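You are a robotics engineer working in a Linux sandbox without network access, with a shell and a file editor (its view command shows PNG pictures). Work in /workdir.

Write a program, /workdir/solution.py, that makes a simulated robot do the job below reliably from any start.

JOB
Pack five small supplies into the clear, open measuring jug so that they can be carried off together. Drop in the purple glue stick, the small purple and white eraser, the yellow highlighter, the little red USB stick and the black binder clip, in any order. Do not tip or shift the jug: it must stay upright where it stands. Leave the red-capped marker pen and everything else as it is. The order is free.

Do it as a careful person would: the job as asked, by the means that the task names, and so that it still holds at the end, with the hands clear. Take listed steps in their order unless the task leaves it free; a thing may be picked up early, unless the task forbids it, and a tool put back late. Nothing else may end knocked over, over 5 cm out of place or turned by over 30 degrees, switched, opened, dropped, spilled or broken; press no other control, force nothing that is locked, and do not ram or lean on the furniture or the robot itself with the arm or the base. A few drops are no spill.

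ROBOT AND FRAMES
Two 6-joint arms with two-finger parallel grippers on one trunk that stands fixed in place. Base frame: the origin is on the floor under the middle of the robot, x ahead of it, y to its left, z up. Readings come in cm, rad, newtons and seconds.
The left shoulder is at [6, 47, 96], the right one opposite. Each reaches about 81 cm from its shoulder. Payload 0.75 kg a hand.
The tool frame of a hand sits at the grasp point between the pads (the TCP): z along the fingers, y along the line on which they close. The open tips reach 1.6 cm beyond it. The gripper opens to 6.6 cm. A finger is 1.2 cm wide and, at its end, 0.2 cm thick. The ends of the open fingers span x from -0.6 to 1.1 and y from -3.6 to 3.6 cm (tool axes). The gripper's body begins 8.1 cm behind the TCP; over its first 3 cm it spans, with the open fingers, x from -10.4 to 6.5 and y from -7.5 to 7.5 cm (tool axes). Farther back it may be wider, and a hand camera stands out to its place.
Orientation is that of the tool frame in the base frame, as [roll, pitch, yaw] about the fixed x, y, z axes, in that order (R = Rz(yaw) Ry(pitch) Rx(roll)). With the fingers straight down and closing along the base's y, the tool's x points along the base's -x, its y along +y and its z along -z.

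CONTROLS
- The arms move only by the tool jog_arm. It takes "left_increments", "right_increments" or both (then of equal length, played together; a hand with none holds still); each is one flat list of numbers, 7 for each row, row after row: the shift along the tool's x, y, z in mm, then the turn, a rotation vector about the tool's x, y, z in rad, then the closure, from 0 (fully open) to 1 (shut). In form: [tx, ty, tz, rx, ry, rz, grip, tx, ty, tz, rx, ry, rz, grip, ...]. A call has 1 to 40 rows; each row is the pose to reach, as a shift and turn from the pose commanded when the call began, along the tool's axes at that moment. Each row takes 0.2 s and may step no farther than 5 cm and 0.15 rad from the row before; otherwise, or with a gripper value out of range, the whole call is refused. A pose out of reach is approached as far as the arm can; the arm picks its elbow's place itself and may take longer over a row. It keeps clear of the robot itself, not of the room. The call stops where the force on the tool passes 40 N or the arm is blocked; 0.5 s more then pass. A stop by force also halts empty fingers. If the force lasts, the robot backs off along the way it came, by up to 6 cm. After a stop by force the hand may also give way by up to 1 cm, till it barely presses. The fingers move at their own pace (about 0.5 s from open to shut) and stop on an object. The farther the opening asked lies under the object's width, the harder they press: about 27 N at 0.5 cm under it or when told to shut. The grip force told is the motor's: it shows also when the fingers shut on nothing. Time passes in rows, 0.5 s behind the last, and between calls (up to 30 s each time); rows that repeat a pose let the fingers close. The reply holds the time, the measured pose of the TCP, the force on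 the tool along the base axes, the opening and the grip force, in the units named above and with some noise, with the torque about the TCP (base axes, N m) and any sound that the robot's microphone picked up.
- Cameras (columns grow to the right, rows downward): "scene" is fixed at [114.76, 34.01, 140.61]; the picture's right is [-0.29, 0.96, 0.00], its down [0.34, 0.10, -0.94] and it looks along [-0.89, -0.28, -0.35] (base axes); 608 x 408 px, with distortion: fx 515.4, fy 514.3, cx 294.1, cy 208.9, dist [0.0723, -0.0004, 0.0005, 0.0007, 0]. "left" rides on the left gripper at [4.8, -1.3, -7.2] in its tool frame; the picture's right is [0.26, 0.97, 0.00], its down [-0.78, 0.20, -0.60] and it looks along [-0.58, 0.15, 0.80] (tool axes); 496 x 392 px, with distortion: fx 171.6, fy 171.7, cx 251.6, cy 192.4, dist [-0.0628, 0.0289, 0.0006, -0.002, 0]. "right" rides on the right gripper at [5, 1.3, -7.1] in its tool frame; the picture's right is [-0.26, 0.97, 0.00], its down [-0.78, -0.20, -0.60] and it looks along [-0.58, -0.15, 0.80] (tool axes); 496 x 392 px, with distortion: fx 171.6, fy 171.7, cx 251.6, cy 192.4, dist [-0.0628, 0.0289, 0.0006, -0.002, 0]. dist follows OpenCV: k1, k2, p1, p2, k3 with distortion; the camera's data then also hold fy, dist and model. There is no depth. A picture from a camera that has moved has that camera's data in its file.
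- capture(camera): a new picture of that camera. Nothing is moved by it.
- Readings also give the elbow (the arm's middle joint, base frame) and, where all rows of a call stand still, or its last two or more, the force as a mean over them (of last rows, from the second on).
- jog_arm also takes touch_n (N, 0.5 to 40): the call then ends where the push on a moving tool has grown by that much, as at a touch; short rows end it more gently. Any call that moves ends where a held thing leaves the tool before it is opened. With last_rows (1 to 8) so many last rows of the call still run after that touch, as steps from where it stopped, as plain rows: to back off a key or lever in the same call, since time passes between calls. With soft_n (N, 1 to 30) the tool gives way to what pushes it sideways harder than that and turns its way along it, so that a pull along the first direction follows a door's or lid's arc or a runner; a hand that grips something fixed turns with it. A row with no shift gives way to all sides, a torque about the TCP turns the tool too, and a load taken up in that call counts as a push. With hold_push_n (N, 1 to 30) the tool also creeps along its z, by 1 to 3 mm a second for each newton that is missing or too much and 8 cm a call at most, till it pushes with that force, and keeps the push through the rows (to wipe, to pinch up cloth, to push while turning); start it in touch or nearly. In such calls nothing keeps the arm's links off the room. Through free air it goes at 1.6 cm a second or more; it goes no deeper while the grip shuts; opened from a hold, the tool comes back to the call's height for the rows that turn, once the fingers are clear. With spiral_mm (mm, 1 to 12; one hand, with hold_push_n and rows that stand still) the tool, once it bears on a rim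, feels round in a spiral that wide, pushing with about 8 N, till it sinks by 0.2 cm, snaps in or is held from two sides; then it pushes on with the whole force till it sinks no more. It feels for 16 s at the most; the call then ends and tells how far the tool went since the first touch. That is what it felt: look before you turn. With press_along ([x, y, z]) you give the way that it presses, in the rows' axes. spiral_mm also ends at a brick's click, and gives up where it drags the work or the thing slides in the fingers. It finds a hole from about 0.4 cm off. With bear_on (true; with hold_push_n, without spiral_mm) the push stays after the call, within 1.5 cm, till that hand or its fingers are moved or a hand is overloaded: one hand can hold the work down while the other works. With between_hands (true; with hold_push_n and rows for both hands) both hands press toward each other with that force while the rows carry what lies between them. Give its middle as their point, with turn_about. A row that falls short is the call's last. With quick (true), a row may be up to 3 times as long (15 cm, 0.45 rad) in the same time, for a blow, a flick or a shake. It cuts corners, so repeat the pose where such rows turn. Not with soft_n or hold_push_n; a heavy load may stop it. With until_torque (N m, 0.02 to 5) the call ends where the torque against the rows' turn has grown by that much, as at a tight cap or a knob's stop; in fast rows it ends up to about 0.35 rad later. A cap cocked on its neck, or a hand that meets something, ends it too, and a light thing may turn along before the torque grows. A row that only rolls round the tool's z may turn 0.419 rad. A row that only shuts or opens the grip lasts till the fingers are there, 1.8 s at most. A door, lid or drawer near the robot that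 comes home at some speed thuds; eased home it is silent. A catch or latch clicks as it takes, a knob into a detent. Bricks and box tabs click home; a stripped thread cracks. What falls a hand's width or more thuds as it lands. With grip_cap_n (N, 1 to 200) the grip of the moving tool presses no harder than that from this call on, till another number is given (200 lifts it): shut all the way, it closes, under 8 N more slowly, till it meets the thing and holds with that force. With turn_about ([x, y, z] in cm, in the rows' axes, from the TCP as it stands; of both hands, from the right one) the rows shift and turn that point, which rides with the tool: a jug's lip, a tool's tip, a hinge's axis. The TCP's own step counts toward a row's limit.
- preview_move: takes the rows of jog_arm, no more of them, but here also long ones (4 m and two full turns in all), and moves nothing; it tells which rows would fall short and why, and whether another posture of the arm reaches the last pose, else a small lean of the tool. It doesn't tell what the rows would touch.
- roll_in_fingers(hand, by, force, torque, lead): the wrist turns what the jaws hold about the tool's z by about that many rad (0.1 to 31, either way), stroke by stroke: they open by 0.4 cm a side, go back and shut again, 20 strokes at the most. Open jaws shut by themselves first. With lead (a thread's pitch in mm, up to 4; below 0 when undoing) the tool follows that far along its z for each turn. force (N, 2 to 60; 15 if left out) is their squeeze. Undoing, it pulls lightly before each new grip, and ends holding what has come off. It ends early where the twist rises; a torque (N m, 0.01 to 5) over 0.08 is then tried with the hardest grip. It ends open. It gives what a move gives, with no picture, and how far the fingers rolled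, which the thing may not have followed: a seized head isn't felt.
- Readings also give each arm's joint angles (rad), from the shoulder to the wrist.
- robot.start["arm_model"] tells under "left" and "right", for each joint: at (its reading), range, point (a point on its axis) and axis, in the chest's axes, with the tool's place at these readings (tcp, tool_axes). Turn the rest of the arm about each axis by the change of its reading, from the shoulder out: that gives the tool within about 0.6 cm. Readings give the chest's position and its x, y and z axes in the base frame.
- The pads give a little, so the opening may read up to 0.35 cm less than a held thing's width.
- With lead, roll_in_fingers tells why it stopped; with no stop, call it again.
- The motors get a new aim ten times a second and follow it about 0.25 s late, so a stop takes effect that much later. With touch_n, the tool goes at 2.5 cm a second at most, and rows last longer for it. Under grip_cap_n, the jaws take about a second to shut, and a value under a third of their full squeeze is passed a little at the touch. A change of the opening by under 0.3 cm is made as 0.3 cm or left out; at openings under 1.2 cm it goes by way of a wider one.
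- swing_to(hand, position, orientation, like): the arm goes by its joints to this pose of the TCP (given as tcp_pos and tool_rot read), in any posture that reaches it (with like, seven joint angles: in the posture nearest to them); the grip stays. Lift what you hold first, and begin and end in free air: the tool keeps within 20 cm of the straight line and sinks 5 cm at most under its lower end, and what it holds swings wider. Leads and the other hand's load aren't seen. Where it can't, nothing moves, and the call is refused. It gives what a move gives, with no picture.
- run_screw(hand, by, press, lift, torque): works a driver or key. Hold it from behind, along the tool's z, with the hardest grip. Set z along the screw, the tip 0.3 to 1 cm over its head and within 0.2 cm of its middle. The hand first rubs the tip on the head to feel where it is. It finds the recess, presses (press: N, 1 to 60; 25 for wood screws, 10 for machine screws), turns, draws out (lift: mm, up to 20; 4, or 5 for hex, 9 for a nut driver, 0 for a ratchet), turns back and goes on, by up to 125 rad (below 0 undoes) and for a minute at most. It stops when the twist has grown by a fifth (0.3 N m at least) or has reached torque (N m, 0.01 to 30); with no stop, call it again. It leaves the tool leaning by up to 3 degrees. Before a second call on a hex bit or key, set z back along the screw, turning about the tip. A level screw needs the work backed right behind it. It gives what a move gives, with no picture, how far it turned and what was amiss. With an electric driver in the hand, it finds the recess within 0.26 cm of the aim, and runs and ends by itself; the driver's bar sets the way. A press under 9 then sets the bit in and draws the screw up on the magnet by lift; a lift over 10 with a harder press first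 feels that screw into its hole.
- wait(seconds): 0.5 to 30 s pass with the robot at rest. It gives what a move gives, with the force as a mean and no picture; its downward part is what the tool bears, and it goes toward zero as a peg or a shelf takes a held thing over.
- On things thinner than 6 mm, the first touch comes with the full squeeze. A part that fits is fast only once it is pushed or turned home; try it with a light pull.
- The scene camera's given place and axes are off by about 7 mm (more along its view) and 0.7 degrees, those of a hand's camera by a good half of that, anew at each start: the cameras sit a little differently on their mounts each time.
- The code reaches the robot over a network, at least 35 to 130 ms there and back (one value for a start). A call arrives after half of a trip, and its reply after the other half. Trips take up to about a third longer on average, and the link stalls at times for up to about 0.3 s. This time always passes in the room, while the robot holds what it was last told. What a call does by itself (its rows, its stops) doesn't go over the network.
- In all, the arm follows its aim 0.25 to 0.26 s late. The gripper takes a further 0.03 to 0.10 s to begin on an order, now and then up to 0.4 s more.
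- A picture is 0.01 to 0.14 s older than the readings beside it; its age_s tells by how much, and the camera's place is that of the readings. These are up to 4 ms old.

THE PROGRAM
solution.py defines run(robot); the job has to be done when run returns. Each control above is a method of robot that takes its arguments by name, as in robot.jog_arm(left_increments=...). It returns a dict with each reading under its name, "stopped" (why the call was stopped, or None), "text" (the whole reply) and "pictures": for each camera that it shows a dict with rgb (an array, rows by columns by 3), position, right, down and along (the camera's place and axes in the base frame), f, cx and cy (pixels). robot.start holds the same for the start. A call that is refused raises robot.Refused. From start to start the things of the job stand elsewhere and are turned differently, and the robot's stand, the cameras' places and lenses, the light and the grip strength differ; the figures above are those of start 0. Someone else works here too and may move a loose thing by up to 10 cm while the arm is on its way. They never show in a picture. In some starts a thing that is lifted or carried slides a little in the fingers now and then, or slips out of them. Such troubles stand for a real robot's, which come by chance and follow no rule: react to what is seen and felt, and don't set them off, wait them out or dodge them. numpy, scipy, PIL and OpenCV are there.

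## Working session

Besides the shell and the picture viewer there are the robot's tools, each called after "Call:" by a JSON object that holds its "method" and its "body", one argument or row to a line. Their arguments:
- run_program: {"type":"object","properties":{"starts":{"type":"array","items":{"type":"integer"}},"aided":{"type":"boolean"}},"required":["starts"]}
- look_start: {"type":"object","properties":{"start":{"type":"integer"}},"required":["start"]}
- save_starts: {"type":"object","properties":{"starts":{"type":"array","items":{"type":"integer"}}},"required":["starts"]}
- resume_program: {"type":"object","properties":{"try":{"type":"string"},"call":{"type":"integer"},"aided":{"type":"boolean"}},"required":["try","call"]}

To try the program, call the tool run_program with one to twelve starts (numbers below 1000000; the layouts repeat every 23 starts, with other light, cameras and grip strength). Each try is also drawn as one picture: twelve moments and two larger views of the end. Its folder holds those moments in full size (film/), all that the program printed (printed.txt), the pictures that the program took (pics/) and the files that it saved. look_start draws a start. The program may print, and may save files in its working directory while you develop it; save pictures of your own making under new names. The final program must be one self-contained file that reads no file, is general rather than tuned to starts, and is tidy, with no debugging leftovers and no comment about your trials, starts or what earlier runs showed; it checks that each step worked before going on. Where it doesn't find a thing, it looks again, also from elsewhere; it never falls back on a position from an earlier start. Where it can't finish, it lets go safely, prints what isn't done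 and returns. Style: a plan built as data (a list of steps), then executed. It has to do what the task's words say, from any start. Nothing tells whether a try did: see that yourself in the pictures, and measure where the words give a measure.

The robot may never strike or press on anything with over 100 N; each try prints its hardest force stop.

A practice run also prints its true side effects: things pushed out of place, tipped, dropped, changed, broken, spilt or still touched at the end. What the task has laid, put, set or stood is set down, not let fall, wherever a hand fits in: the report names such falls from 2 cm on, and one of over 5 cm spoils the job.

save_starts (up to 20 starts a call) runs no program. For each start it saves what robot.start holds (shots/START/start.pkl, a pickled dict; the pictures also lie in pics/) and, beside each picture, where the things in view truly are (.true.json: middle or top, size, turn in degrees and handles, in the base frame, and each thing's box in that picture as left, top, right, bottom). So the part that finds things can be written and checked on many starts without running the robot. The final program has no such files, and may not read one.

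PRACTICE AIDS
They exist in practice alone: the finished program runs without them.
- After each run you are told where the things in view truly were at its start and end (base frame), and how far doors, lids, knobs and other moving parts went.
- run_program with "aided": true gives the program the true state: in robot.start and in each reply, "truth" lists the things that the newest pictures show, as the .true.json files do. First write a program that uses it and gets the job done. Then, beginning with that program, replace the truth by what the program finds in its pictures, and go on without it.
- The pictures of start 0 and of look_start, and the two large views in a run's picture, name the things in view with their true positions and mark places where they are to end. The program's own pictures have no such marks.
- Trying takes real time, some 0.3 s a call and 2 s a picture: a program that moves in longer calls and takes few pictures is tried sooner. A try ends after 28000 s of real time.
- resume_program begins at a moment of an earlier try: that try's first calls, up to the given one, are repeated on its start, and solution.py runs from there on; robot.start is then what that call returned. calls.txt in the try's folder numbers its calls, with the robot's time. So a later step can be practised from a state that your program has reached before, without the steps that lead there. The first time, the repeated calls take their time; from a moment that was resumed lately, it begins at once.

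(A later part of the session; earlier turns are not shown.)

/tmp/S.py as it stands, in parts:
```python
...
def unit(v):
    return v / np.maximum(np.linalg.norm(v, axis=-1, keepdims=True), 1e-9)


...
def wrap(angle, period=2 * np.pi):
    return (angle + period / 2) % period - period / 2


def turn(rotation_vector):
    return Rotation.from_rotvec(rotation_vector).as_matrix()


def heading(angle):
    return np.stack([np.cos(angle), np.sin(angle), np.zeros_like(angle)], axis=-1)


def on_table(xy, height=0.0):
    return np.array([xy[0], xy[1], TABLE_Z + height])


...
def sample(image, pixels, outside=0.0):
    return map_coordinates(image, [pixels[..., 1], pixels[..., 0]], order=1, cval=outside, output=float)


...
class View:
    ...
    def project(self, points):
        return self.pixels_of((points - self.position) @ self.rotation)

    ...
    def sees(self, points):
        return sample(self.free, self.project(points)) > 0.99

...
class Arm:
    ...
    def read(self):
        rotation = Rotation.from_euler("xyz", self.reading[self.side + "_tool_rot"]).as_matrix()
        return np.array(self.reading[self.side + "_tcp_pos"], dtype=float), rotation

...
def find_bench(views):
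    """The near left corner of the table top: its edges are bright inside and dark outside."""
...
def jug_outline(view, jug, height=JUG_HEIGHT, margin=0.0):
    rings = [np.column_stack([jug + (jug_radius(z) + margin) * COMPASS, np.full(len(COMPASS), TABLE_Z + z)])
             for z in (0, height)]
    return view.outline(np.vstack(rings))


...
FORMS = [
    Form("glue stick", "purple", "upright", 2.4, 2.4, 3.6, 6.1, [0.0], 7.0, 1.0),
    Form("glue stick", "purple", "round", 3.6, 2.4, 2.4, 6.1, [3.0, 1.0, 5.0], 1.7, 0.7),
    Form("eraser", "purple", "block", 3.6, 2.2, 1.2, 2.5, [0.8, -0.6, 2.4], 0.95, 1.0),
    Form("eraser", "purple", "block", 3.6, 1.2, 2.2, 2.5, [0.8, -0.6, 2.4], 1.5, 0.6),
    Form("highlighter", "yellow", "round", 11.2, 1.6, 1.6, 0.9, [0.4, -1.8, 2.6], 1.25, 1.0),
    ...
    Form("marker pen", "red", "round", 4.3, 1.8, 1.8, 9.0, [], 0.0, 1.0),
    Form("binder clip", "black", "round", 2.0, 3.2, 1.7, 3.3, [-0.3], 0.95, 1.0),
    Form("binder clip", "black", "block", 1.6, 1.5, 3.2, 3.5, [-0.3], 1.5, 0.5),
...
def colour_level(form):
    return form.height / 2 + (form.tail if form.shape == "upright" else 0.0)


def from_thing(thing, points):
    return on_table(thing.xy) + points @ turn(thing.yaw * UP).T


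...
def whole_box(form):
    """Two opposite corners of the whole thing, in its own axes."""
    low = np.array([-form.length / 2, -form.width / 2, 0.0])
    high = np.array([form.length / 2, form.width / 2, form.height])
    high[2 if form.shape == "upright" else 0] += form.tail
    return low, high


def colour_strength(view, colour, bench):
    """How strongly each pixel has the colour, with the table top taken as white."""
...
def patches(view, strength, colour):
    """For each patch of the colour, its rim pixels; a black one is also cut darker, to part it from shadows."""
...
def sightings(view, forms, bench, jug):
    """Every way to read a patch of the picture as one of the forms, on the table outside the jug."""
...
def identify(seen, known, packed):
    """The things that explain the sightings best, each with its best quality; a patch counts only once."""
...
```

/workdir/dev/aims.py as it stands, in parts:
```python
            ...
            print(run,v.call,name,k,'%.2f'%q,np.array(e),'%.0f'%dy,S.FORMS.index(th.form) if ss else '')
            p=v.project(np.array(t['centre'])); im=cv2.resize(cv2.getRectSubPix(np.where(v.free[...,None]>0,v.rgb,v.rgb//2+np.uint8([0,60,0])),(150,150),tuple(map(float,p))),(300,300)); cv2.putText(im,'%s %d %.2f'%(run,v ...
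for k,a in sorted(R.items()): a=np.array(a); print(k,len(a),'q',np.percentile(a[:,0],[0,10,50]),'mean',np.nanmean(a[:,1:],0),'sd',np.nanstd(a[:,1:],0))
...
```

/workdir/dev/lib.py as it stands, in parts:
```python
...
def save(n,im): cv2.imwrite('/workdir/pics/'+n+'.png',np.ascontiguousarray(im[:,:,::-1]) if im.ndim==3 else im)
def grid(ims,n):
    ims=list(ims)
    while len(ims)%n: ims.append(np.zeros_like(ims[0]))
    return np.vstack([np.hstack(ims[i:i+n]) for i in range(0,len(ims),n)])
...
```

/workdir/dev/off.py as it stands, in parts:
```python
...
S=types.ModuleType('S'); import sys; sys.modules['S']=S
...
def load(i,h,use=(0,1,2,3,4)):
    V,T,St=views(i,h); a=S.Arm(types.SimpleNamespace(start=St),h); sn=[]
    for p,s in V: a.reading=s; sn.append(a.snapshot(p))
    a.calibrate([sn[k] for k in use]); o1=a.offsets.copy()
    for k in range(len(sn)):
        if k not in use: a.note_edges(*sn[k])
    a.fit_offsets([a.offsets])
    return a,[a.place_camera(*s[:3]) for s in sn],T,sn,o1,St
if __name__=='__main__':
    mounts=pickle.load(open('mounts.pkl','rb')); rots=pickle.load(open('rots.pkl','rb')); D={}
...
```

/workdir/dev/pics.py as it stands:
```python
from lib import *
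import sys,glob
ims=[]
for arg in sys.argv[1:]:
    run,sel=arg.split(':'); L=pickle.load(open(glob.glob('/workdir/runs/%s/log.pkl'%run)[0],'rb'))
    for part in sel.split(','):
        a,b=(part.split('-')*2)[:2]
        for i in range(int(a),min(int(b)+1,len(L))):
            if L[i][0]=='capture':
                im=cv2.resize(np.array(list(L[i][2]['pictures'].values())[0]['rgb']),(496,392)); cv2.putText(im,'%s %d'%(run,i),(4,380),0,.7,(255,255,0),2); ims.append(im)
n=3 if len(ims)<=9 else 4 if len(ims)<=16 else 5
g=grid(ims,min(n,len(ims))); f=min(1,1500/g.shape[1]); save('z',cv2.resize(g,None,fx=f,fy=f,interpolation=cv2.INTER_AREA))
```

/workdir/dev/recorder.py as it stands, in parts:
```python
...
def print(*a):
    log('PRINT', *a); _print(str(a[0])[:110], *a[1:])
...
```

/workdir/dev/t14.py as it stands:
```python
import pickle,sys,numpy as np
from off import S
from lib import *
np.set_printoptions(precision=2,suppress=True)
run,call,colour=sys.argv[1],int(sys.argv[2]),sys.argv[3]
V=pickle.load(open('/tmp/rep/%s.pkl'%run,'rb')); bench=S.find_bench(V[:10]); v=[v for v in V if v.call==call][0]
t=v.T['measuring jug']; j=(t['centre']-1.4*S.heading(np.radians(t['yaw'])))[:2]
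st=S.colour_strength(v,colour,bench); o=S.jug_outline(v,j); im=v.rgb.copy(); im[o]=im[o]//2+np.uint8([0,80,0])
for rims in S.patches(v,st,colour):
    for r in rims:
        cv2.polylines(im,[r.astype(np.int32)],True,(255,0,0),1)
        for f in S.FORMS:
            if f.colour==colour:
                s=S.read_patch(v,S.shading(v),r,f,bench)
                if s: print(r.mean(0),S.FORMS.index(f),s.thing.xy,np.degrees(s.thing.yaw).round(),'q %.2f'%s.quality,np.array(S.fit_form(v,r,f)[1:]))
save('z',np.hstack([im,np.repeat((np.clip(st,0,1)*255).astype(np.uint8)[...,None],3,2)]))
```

View /workdir/pics/z.png

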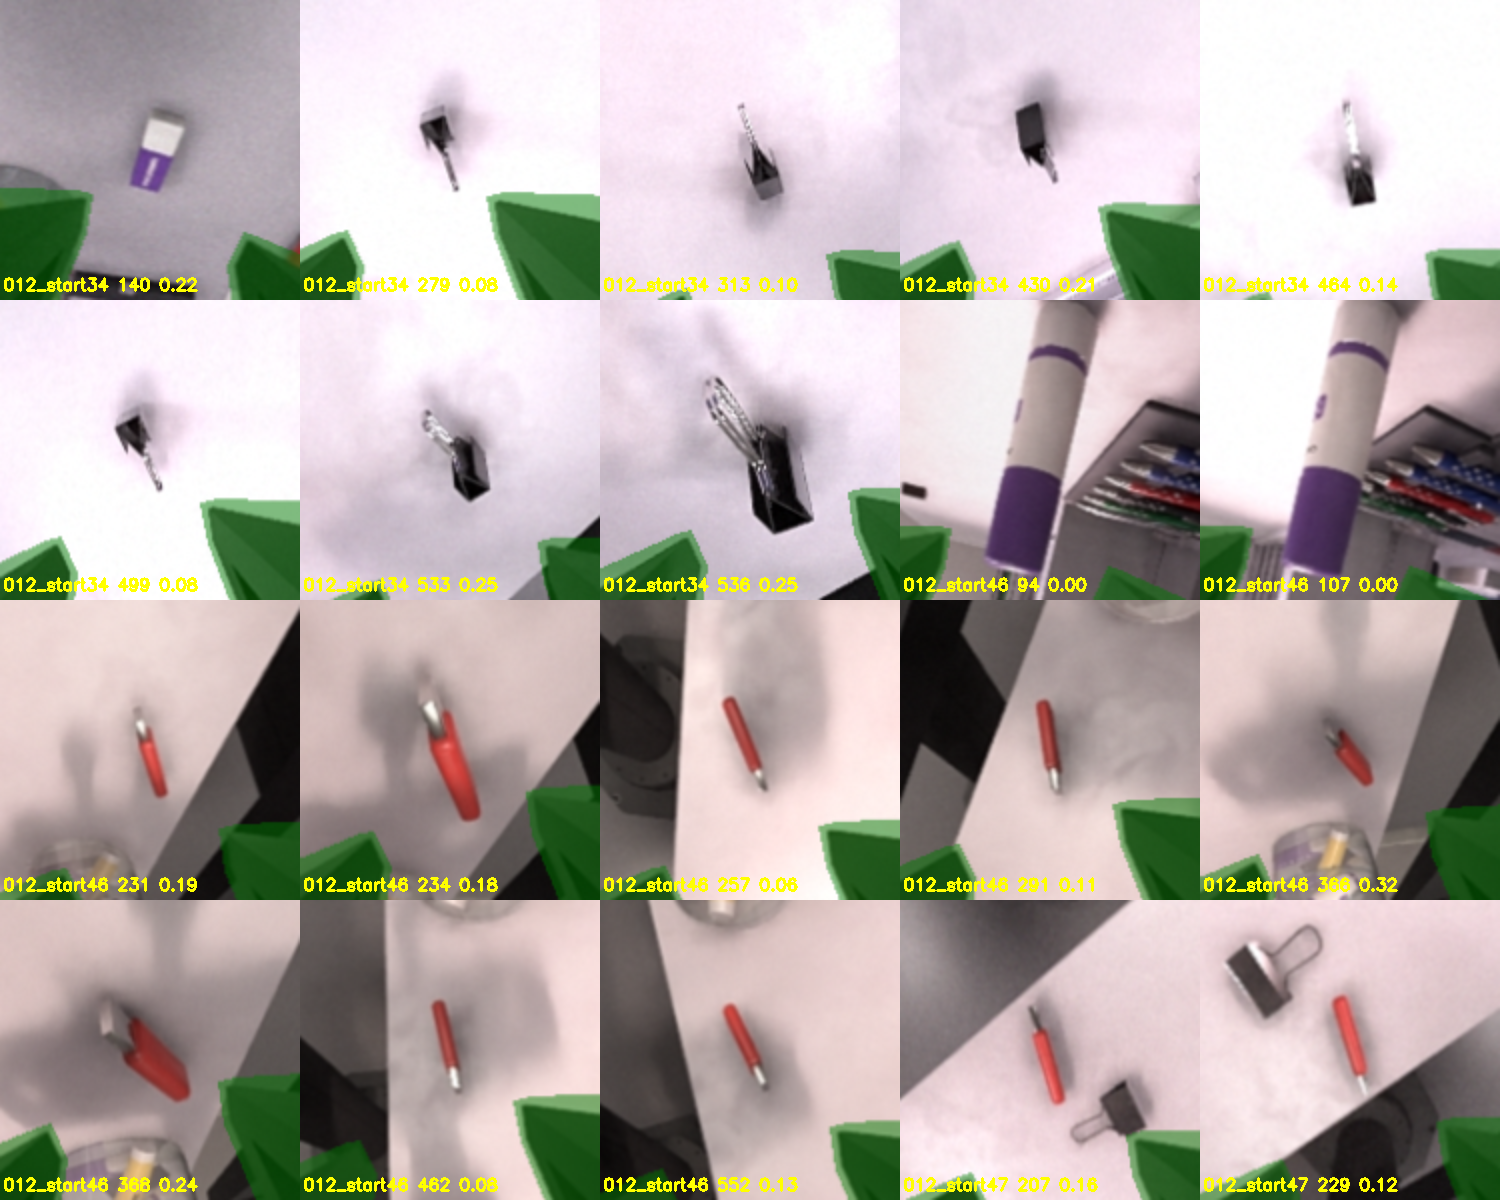

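```bash
cd /workdir/dev; grep -E "grip|PRINT" ../runs/012_start46/log.txt | grep -B1 "did not get" | cut -c1-120;  grep -E "glue stick (left|right)" ../runs/012_start46/log.txt;  awk '$1>=88 && ($1<165 || $1>350)' ../runs/012_start48/log.txt | grep -E "glu|PRINT" | cut -c1-130 | head -60; python pics.py 012_start48:374,408,479,512,521,554
```

```text
238 355.0   grip [ 0.01 -0.04  0.22] [-0.11 -0.13 -0.32] 0.78 2.00
238 355.0 PRINT grip: the fingers did not get the USB stick
--
372 551.1   grip [-0.23  0.04  0.25] [-0.06  0.18 -0.04] 0.80 2.30
372 551.1 PRINT grip: the fingers did not get the USB stick
 70 107.8 glue stick left [52.6   4.1  92.91] [-39.1   -8.43 -77.84] 5.20 1.00
 89 137.3 glue stick left [52.85  1.89 93.02] [-59.96   2.24 -92.14] 5.20 1.00
100 153.2 glue stick left [52.91  1.84 93.02] [-58.83 -11.78 -78.67] 5.20 1.00
113 169.4 glue stick left [52.86  1.81 92.96] [-49.7   -5.43 -83.77] 5.20 1.00
 88 140.7       truth glue stick [  43.9   10.6   86.3 -129.    90. ]
 88 140.7 HARNESS let go glue stick
 88 140.7 PRINT lift: the glue stick has slipped from the fingers
 96 148.4     saw mar6(48.5,32.3)0.68 glu0(44.8,11.4)0.15 era2(46.7,8.3)0.27
 98 150.9     saw mar6(48.5,32.3)0.66 era2(35.2,18.9)0.47 glu0(44.8,11.4)0.15
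100 154.0     saw mar6(48.5,32.1)0.66 era2(35.2,18.9)0.47 glu0(46.2,14.5)0.10 bin7(59.8,48.7)0.09
102 157.8     saw mar6(48.6,32.3)0.72 era2(35.2,19.3)0.85 glu1(46.6,9.0)0.14 bin7(59.8,48.7)0.09
104 161.2     saw era2(35.2,19.3)0.85 mar6(48.6,32.7)0.72 glu1(46.6,9.1)0.14 bin7(61.0,23.0)0.05
106 165.3     saw bin7(35.4,-24.1)0.14 era2(35.2,18.6)0.35 glu0(44.2,10.0)0.14 USB5(39.0,-16.9)0.13
108 167.1     saw bin7(35.4,-24.1)0.14 glu0(44.2,10.0)0.14 USB5(39.0,-16.9)0.13
118 183.5     saw mar6(48.5,32.3)0.72 USB5(38.9,-17.3)0.79 era2(35.2,19.2)0.85 bin7(35.0,-24.3)0.61 glu0(44.2,10.6)0.15
118 183.5 PRINT find: the glue stick is not to be seen on the table
125 194.5     saw mar6(48.5,32.4)0.70 glu0(44.9,11.4)0.18 era2(46.7,8.4)0.24 bin7(58.9,53.2)0.06
127 197.1     saw mar6(48.5,32.4)0.72 era2(35.1,19.0)0.48 glu0(44.9,11.4)0.18
129 199.8     saw era2(35.2,19.2)0.91 mar6(48.6,32.4)0.72 glu1(46.6,8.9)0.09
132 207.0     saw era2(35.2,19.2)0.91 mar6(48.6,32.6)0.67 glu1(46.6,8.9)0.09 bin7(67.1,-29.8)0.07
146 223.3     saw mar6(48.5,32.4)0.72 USB5(39.0,-17.3)0.77 era2(35.2,19.2)0.91 bin7(35.0,-24.3)0.65 glu1(46.6,9.0)0.15
146 223.3 PRINT find: the glue stick is not to be seen on the table
153 234.2     saw mar6(48.5,32.2)0.71 glu0(45.4,12.3)0.09 era3(46.8,8.8)0.06
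155 237.2     saw mar6(48.5,32.3)0.74 era2(35.1,19.2)0.68 glu1(46.6,8.9)0.06
157 239.7     saw mar6(48.4,32.3)0.74 era2(35.1,19.1)0.68 glu1(46.6,8.9)0.06
159 242.9     saw mar6(48.4,32.1)0.63 glu0(44.5,10.5)0.27 era2(35.1,18.7)0.32 USB5(39.0,-16.9)0.12
159 242.9 PRINT choose_grasp: no hand can get at the glue stick
370 552.2     saw mar6(48.4,32.3)0.81 glu0(44.4,10.4)0.29 era2(46.7,8.6)0.18 bin7(59.5,-13.8)0.07
370 552.2 glue stick left [44.16 10.16 92.85] [ -22.62   19.7  -131.05] 5.20 0.60
374 562.4     saw glu1(46.4,8.6)0.23
374 562.4 PRINT hover: the glue stick is not where it was
378 569.1     saw mar6(48.5,32.5)0.64 glu1(46.5,9.0)0.18
380 570.6     saw mar6(48.4,32.5)0.64 glu0(44.4,11.1)0.20
382 572.3     saw mar6(48.5,32.5)0.71 glu0(44.4,11.1)0.20
384 574.0     saw mar6(48.5,32.6)0.71 glu0(43.9,10.2)0.17
386 575.6     saw glu0(44.1,10.0)0.17
388 578.7     saw mar6(48.4,32.3)0.68 glu1(46.5,8.7)0.10
390 580.5     saw mar6(48.4,32.3)0.68 glu1(46.5,8.7)0.10
392 583.1     saw mar6(48.5,32.2)0.62 glu0(46.2,14.3)0.09
394 585.0     saw mar6(48.6,32.0)0.62 glu0(46.2,14.3)0.09
403 596.7     saw mar6(48.5,32.3)0.71 glu0(44.2,10.7)0.20
403 596.7 glue stick left [44.01 10.45 92.85] [ -24.4    17.45 -125.58] 5.20 1.00
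408 606.9     saw glu1(46.5,8.6)0.20
408 606.9 PRINT hover: the glue stick is not where it was
412 613.4     saw mar6(48.4,32.6)0.64 glu0(44.0,10.8)0.16
414 614.9     saw mar6(48.4,32.5)0.64 glu0(44.4,11.1)0.16
416 616.6     saw mar6(48.5,32.6)0.67 glu0(44.3,11.1)0.16
418 619.2     saw mar6(48.4,32.4)0.68 glu1(46.5,9.0)0.11
420 621.0     saw mar6(48.4,32.3)0.70 glu1(46.5,8.7)0.10
437 641.6     saw mar6(48.4,32.4)0.70 glu0(44.2,11.0)0.16
437 641.6 PRINT find: the glue stick is not to be seen on the table
440 647.0     saw mar6(48.4,32.6)0.63 glu0(43.9,10.8)0.15
442 648.2     saw mar6(48.4,32.6)0.63 glu0(44.2,10.6)0.29
442 648.2 glue stick left [44.08 10.28 92.85] [ -26.87   13.35 -116.43] 5.20 0.60
445 653.7     saw glu1(46.4,8.6)0.20
445 653.7 PRINT hover: the glue stick is not where it was
449 660.0     saw mar6(48.5,32.6)0.62 glu0(44.0,10.8)0.15
451 661.4     saw mar6(48.5,32.5)0.63 glu0(44.5,11.1)0.18
453 663.1     saw mar6(48.5,32.6)0.71 glu0(44.4,11.1)0.18
455 664.8     saw mar6(48.5,32.6)0.71 glu0(43.8,10.2)0.17
457 666.4     saw glu0(44.1,10.1)0.17
459 669.5     saw mar6(48.4,32.2)0.70 glu1(46.5,8.7)0.11
461 671.3     saw mar6(48.4,32.3)0.70 glu1(46.5,8.7)0.11
463 674.0     saw mar6(48.5,32.2)0.62 glu0(46.1,14.4)0.10
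```

View /workdir/pics/z.png

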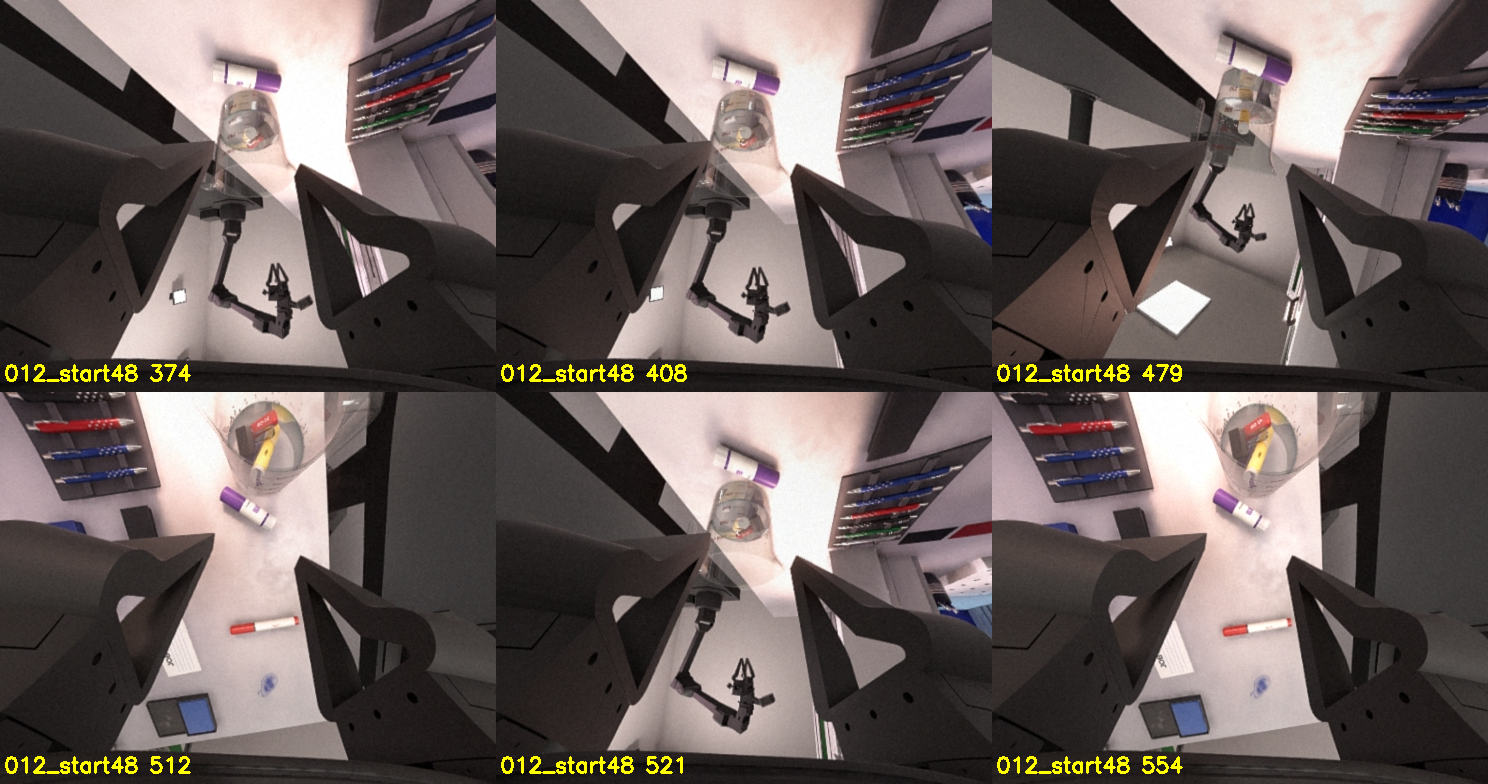

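```bash
cd /workdir/dev; cat > score.py <<'E'
# single-view recognition against truth, by true form.  score.py 'glob' ... [-v]
import sys,pickle,glob,numpy as np
from off import S
from lib import *
from collections import defaultdict,Counter
from multiprocessing import Pool
np.set_printoptions(precision=2,suppress=True,linewidth=200)
def true_form(name,t):
    z=t['centre'][2]-85; F=[f for f in S.FORMS if f.name==name]
    f=min(F,key=lambda f:abs(S.whole_box(f)[1][2]/2-z)); return f if abs(S.whole_box(f)[1][2]/2-z)<0.25 else None
def one(f):
    V=pickle.load(open(f,'rb')); run=f[9:-4]; bench=S.find_bench(V[:10]); out=[]; seenpose=set()
    for v in V:
        if v.loaded and v.width>0.4 or 'measuring jug' not in v.T: continue
        key=tuple(np.round(np.append(v.position/2,v.rotation[:,2]*8)))+tuple(np.round(sum(np.array(t['centre']) for t in v.T.values())))
        if key in seenpose: continue
        seenpose.add(key)
        t=v.T['measuring jug']; j=(t['centre']-1.4*S.heading(np.radians(t['yaw'])))[:2]
        found=S.identify(list(S.sightings(v,S.FORMS,bench,j)),{},[]); jo=S.jug_outline(v,j).astype(np.uint8)
        for name in {f.name for f in S.FORMS}:
            t=v.T.get(name.lower()); tf=t and true_form(name,t); ok=False; vis=False
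            if t and np.linalg.norm(t['centre'][:2]-j)<4.5: tf=None
            if tf:
                c=np.array(t['centre']); a=np.radians(t['yaw'])+np.pi/2*(name in('binder clip','glue stick')); lo,hi=S.whole_box(tf)
                ends=c+np.linspace(-.5,.5,5)[:,None]*((hi-lo)[2]*S.UP if tf.shape=='upright' else (hi-lo)[0]*S.heading(a))
                vis=name.lower() in v.shown and v.sees(ends).all() and np.linalg.norm(c-v.position)<42 and S.sample(jo,v.project(ends)).max()<.5
            q=0; e=[np.nan]*3
            if name in found:
                th,q=found[name]; lo,hi=S.whole_box(th.form); c=S.from_thing(th,(lo+hi)/2)
                if tf: e=[*((c-t['centre'])@S.turn(th.yaw*S.UP))[:2],0 if tf.shape=='upright' else np.degrees(S.wrap(th.yaw-a,np.pi))]
                ok=bool(tf) and th.form==tf and np.hypot(*e[:2])<2 and abs(e[2])<25
                if not ok and t: out.append(('false',S.FORMS.index(th.form),q,run,v.call,th.xy,S.FORMS.index(tf) if tf and np.linalg.norm(c-t['centre'])<9 else -1,e))
            if vis: out.append(('true',S.FORMS.index(tf),q*ok,run,v.call,e if ok else [np.nan]*3))
    return out
if __name__=='__main__':
    fs=sorted(sum((glob.glob('/tmp/rep/%s.pkl'%a) for a in sys.argv[1:]),[]))
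    R=sum(Pool(2).map(one,fs,1),[]); pickle.dump(R,open('/tmp/score.pkl','wb'))
    for k,f in enumerate(S.FORMS):
        T=[r for r in R if r[0]=='true' and r[1]==k]; q=np.array([r[2] for r in T]); F=[r for r in R if r[0]=='false' and r[1]==k]; e=np.array([r[5] for r in T if r[2]>.17]).reshape(-1,3)
        print('%2d %-12s n %3d'%(k,f.name,len(q)),'>.17 %.2f >.27 %.2f med %.2f'%((q>.17).mean(),(q>.27).mean(),np.median(q)) if len(q) else '',*((e.mean(0),e.std(0)) if len(e) else ()),'| false>.17',dict(Counter(r[6] for r in F if r[2]>.17)),'>.27',dict(Counter(r[6] for r in F if r[2]>.27)))
E
time python score.py '012*' '011_start2[3-8]' '011_start5' '011_start32'; python t14.py 012_start48 512 purple;  python t14.py 012_start48 374 purple
```

```text
 0 glue stick   n 102 >.17 0.92 >.27 0.91 med 0.73 [-0.02  0.09  0.  ] [0.52 0.35 0.  ] | false>.17 {-1: 2, 1: 9} >.27 {-1: 1, 1: 5}
 1 glue stick   n  36 >.17 0.11 >.27 0.08 med 0.00 [ 0.02 -0.44  0.21] [0.06 0.04 0.45] | false>.17 {-1: 1} >.27 {}
 2 eraser       n 135 >.17 0.90 >.27 0.87 med 0.57 [ 0.21 -0.16 -0.1 ] [0.5  0.42 1.61] | false>.17 {2: 7, -1: 14} >.27 {2: 5, -1: 6}
 3 eraser       n   0  | false>.17 {-1: 1} >.27 {-1: 1}
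 4 highlighter  n  99 >.17 0.97 >.27 0.96 med 0.70 [ 0.16 -0.1   0.1 ] [0.46 0.24 0.95] | false>.17 {} >.27 {}
 5 USB stick    n 154 >.17 0.90 >.27 0.86 med 0.62 [ 0.08  0.11 -0.05] [0.38 0.23 1.68] | false>.17 {-1: 66, 5: 1} >.27 {-1: 45}
 6 marker pen   n 180 >.17 0.97 >.27 0.96 med 0.69 [-0.2   0.02 -0.08] [0.25 0.41 1.1 ] | false>.17 {-1: 18, 6: 2} >.27 {6: 2, -1: 8}
 7 binder clip  n 195 >.17 0.91 >.27 0.85 med 0.59 [ 0.13 -0.13 -0.01] [0.26 0.42 3.11] | false>.17 {-1: 16, 7: 2, 8: 5} >.27 {7: 1, -1: 2}
 8 binder clip  n  38 >.17 0.21 >.27 0.00 med 0.08 [ 0.34 -0.23 -1.89] [0.14 0.1  3.13] | false>.17 {8: 1, -1: 1} >.27 {}
[229.75 104.5 ] 0 [46.2  10.49] 265.0 q 0.37 [0.2 0. ]
[229.75 104.5 ] 1 [46.36  8.93] 141.0 q 0.33 [0.12 0.  ]
[229.75 104.5 ] 2 [46.39  8.81] 141.0 q 0.52 [0.09 0.  ]
[229.75 104.5 ] 3 [46.35  8.93] 140.0 q 0.14 [0.23 0.  ]
[267.38  77.94] 0 [47.54 13.21] 212.0 q 0.03 [0.61 0.  ]
[267.38  77.94] 1 [46.43  8.62] 140.0 q 0.23 [0.16 0.  ]
[267.38  77.94] 2 [46.33  8.2 ] 139.0 q 0.49 [0.13 0.  ]
[267.38  77.94] 3 [46.45  8.61] 143.0 q 0.30 [0.12 0.  ]
[225.5  66.5] 0 [44.24 15.96] 303.0 q 0.00 [1.26 0.  ]
[225.5  66.5] 1 [41.72 12.33] 234.0 q 0.00 [1.26 0.  ]
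[225.5  66.5] 2 [41.52 12.03] 54.0 q 0.00 [1.22 0.  ]
[225.5  66.5] 3 [41.71 12.36] 223.0 q 0.00 [1.13 0.  ]
real	2m5.220s
user	3m29.597s
sys	0m13.091s
```

```bash
cd /workdir/dev; cat > t15.py <<'E'
import pickle,sys,numpy as np
from off import S
from lib import *
import matplotlib; matplotlib.use('Agg'); import matplotlib.pyplot as plt
R=pickle.load(open('/tmp/score.pkl','rb')); fig,ax=plt.subplots(3,1,figsize=(12,9)); C={}
from score import true_form
for a,k in zip(ax,(0,1,6)):
    f=S.FORMS[k]; T=[r for r in R if r[0]=='true' and r[1]==k]
    for r in T[::max(1,len(T)//22)]:
        if r[3] not in C: C[r[3]]=pickle.load(open('/tmp/rep/%s.pkl'%r[3],'rb'))
        V=C[r[3]]; v=[v for v in V if v.call==r[4]][0]; bench=S.find_bench(V[:10]); c=np.array(v.T[f.name]['centre'])
        ss=[s for s in S.sightings(v,[f],bench,np.array([0,100.])) if np.linalg.norm(s.thing.xy-c[:2])<6]
        if not ss: continue
        th=max(ss,key=lambda s:s.quality).thing; m=S.on_table(th.xy,S.colour_level(f))
        axis=-S.UP if k==0 else S.heading(th.yaw)*np.sign(S.heading(th.yaw)@(c-m))
        s=np.arange(0,13,.1); p=m+s[:,None]*axis; acr=S.unit(np.cross(axis,v.position-m)); p=p+np.cross(acr,axis)*f.width/2*.8
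        a.plot(s,S.sample(S.colour_strength(v,f.colour,bench),v.project(p)),lw=.8)
    a.set_ylim(-.15,.7); a.grid()
plt.tight_layout(); plt.savefig('/workdir/pics/z.png',dpi=80)
E
python t15.py
```

```text
Traceback (most recent call last):
  File "/workdir/dev/t15.py", line 4, in <module>
    import matplotlib; matplotlib.use('Agg'); import matplotlib.pyplot as plt
    ^^^^^^^^^^^^^^^^^
ModuleNotFoundError: No module named 'matplotlib'
```

View /workdir/pics/z.png

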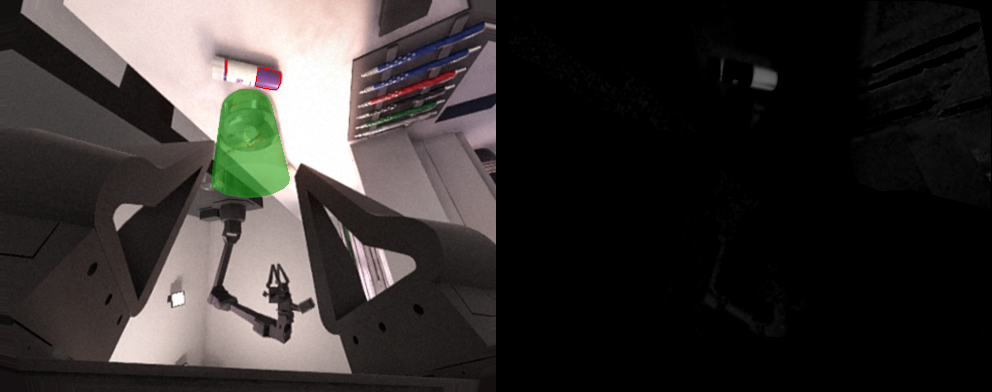

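```bash
cd /workdir/dev; python - <<'E'
s=open('t15.py').read()
s=s.replace("import matplotlib; matplotlib.use('Agg'); import matplotlib.pyplot as plt\n","").replace("fig,ax=plt.subplots(3,1,figsize=(12,9))","ax=np.full((3,260,1040,3),255,np.uint8)")
s=s.replace("a.plot(s,S.sample(S.colour_strength(v,f.colour,bench),v.project(p)),lw=.8)","cv2.polylines(a,[np.column_stack([s*80,210-300*S.sample(S.colour_strength(v,f.colour,bench),v.project(p))]).astype(np.int32)],False,tuple(map(int,np.random.randint(0,200,3))),1)")
s=s.replace("    a.set_ylim(-.15,.7); a.grid()","    a[::30,::3]=128; a[::3,::80]=128; a[210]=0").replace("plt.tight_layout(); plt.savefig('/workdir/pics/z.png',dpi=80)","save('z',np.vstack(ax))")
open('t15.py','w').write(s)
E
python t15.py
```

```text
(no output)
```

View /workdir/pics/z.png

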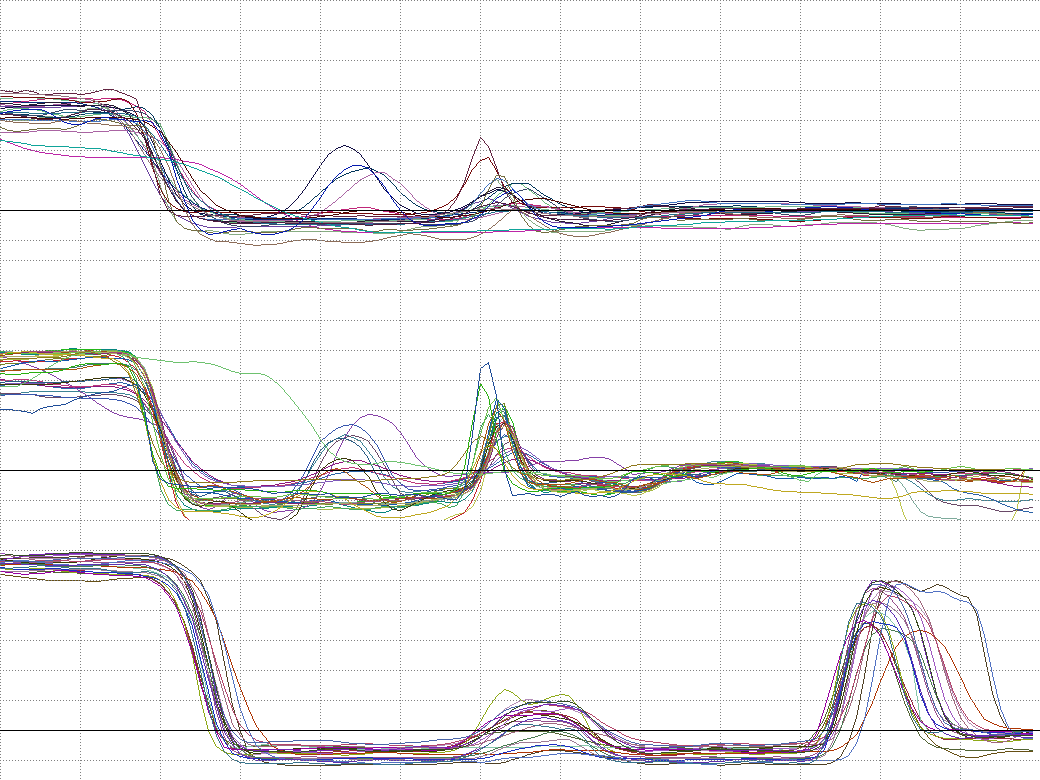

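```bash
cd /workdir/dev; cat > t16.py <<'E'
import pickle,sys,numpy as np
from off import S
from lib import *
R=pickle.load(open('/tmp/score.pkl','rb')); C={}; ims=[]; k=int(sys.argv[1]); f=S.FORMS[k]
T=[r for r in R if r[0]==(sys.argv[3] if len(sys.argv)>3 else 'true') and r[1]==k and (r[2]<float(sys.argv[2]) if r[0]=='true' else r[2]>float(sys.argv[2]))]
for r in [T[int(i)] for i in np.linspace(0,len(T)-1,min(len(T),18))]:
    if r[3] not in C: C[r[3]]=pickle.load(open('/tmp/rep/%s.pkl'%r[3],'rb'))
    V=C[r[3]]; v=[v for v in V if v.call==r[4]][0]; bench=S.find_bench(V[:10]); c=np.array(v.T[f.name.lower()]['centre']) if r[0]=='true' else S.on_table(r[5],S.colour_level(f))
    p=v.project(c); n=int(171*(f.length+f.tail+5)/((c-v.position)@v.rotation)[2]); im=cv2.resize(cv2.getRectSubPix(v.rgb,(n,n),tuple(map(float,p))),(250,250),interpolation=cv2.INTER_CUBIC)
    for rims in S.patches(v,S.colour_strength(v,f.colour,bench),f.colour):
        for rim in rims: cv2.polylines(im,[((rim-p)*250/n+124.5).astype(np.int32)],True,(0,255,0),1)
    cv2.putText(im,'%s %d %.2f'%(r[3][1:3]+r[3][8:],r[4],r[2]),(3,243),0,.55,(255,0,0),2); ims.append(im)
save('z',grid(ims,6))
E
python t16.py 8 1
```

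```text
(no output)
```

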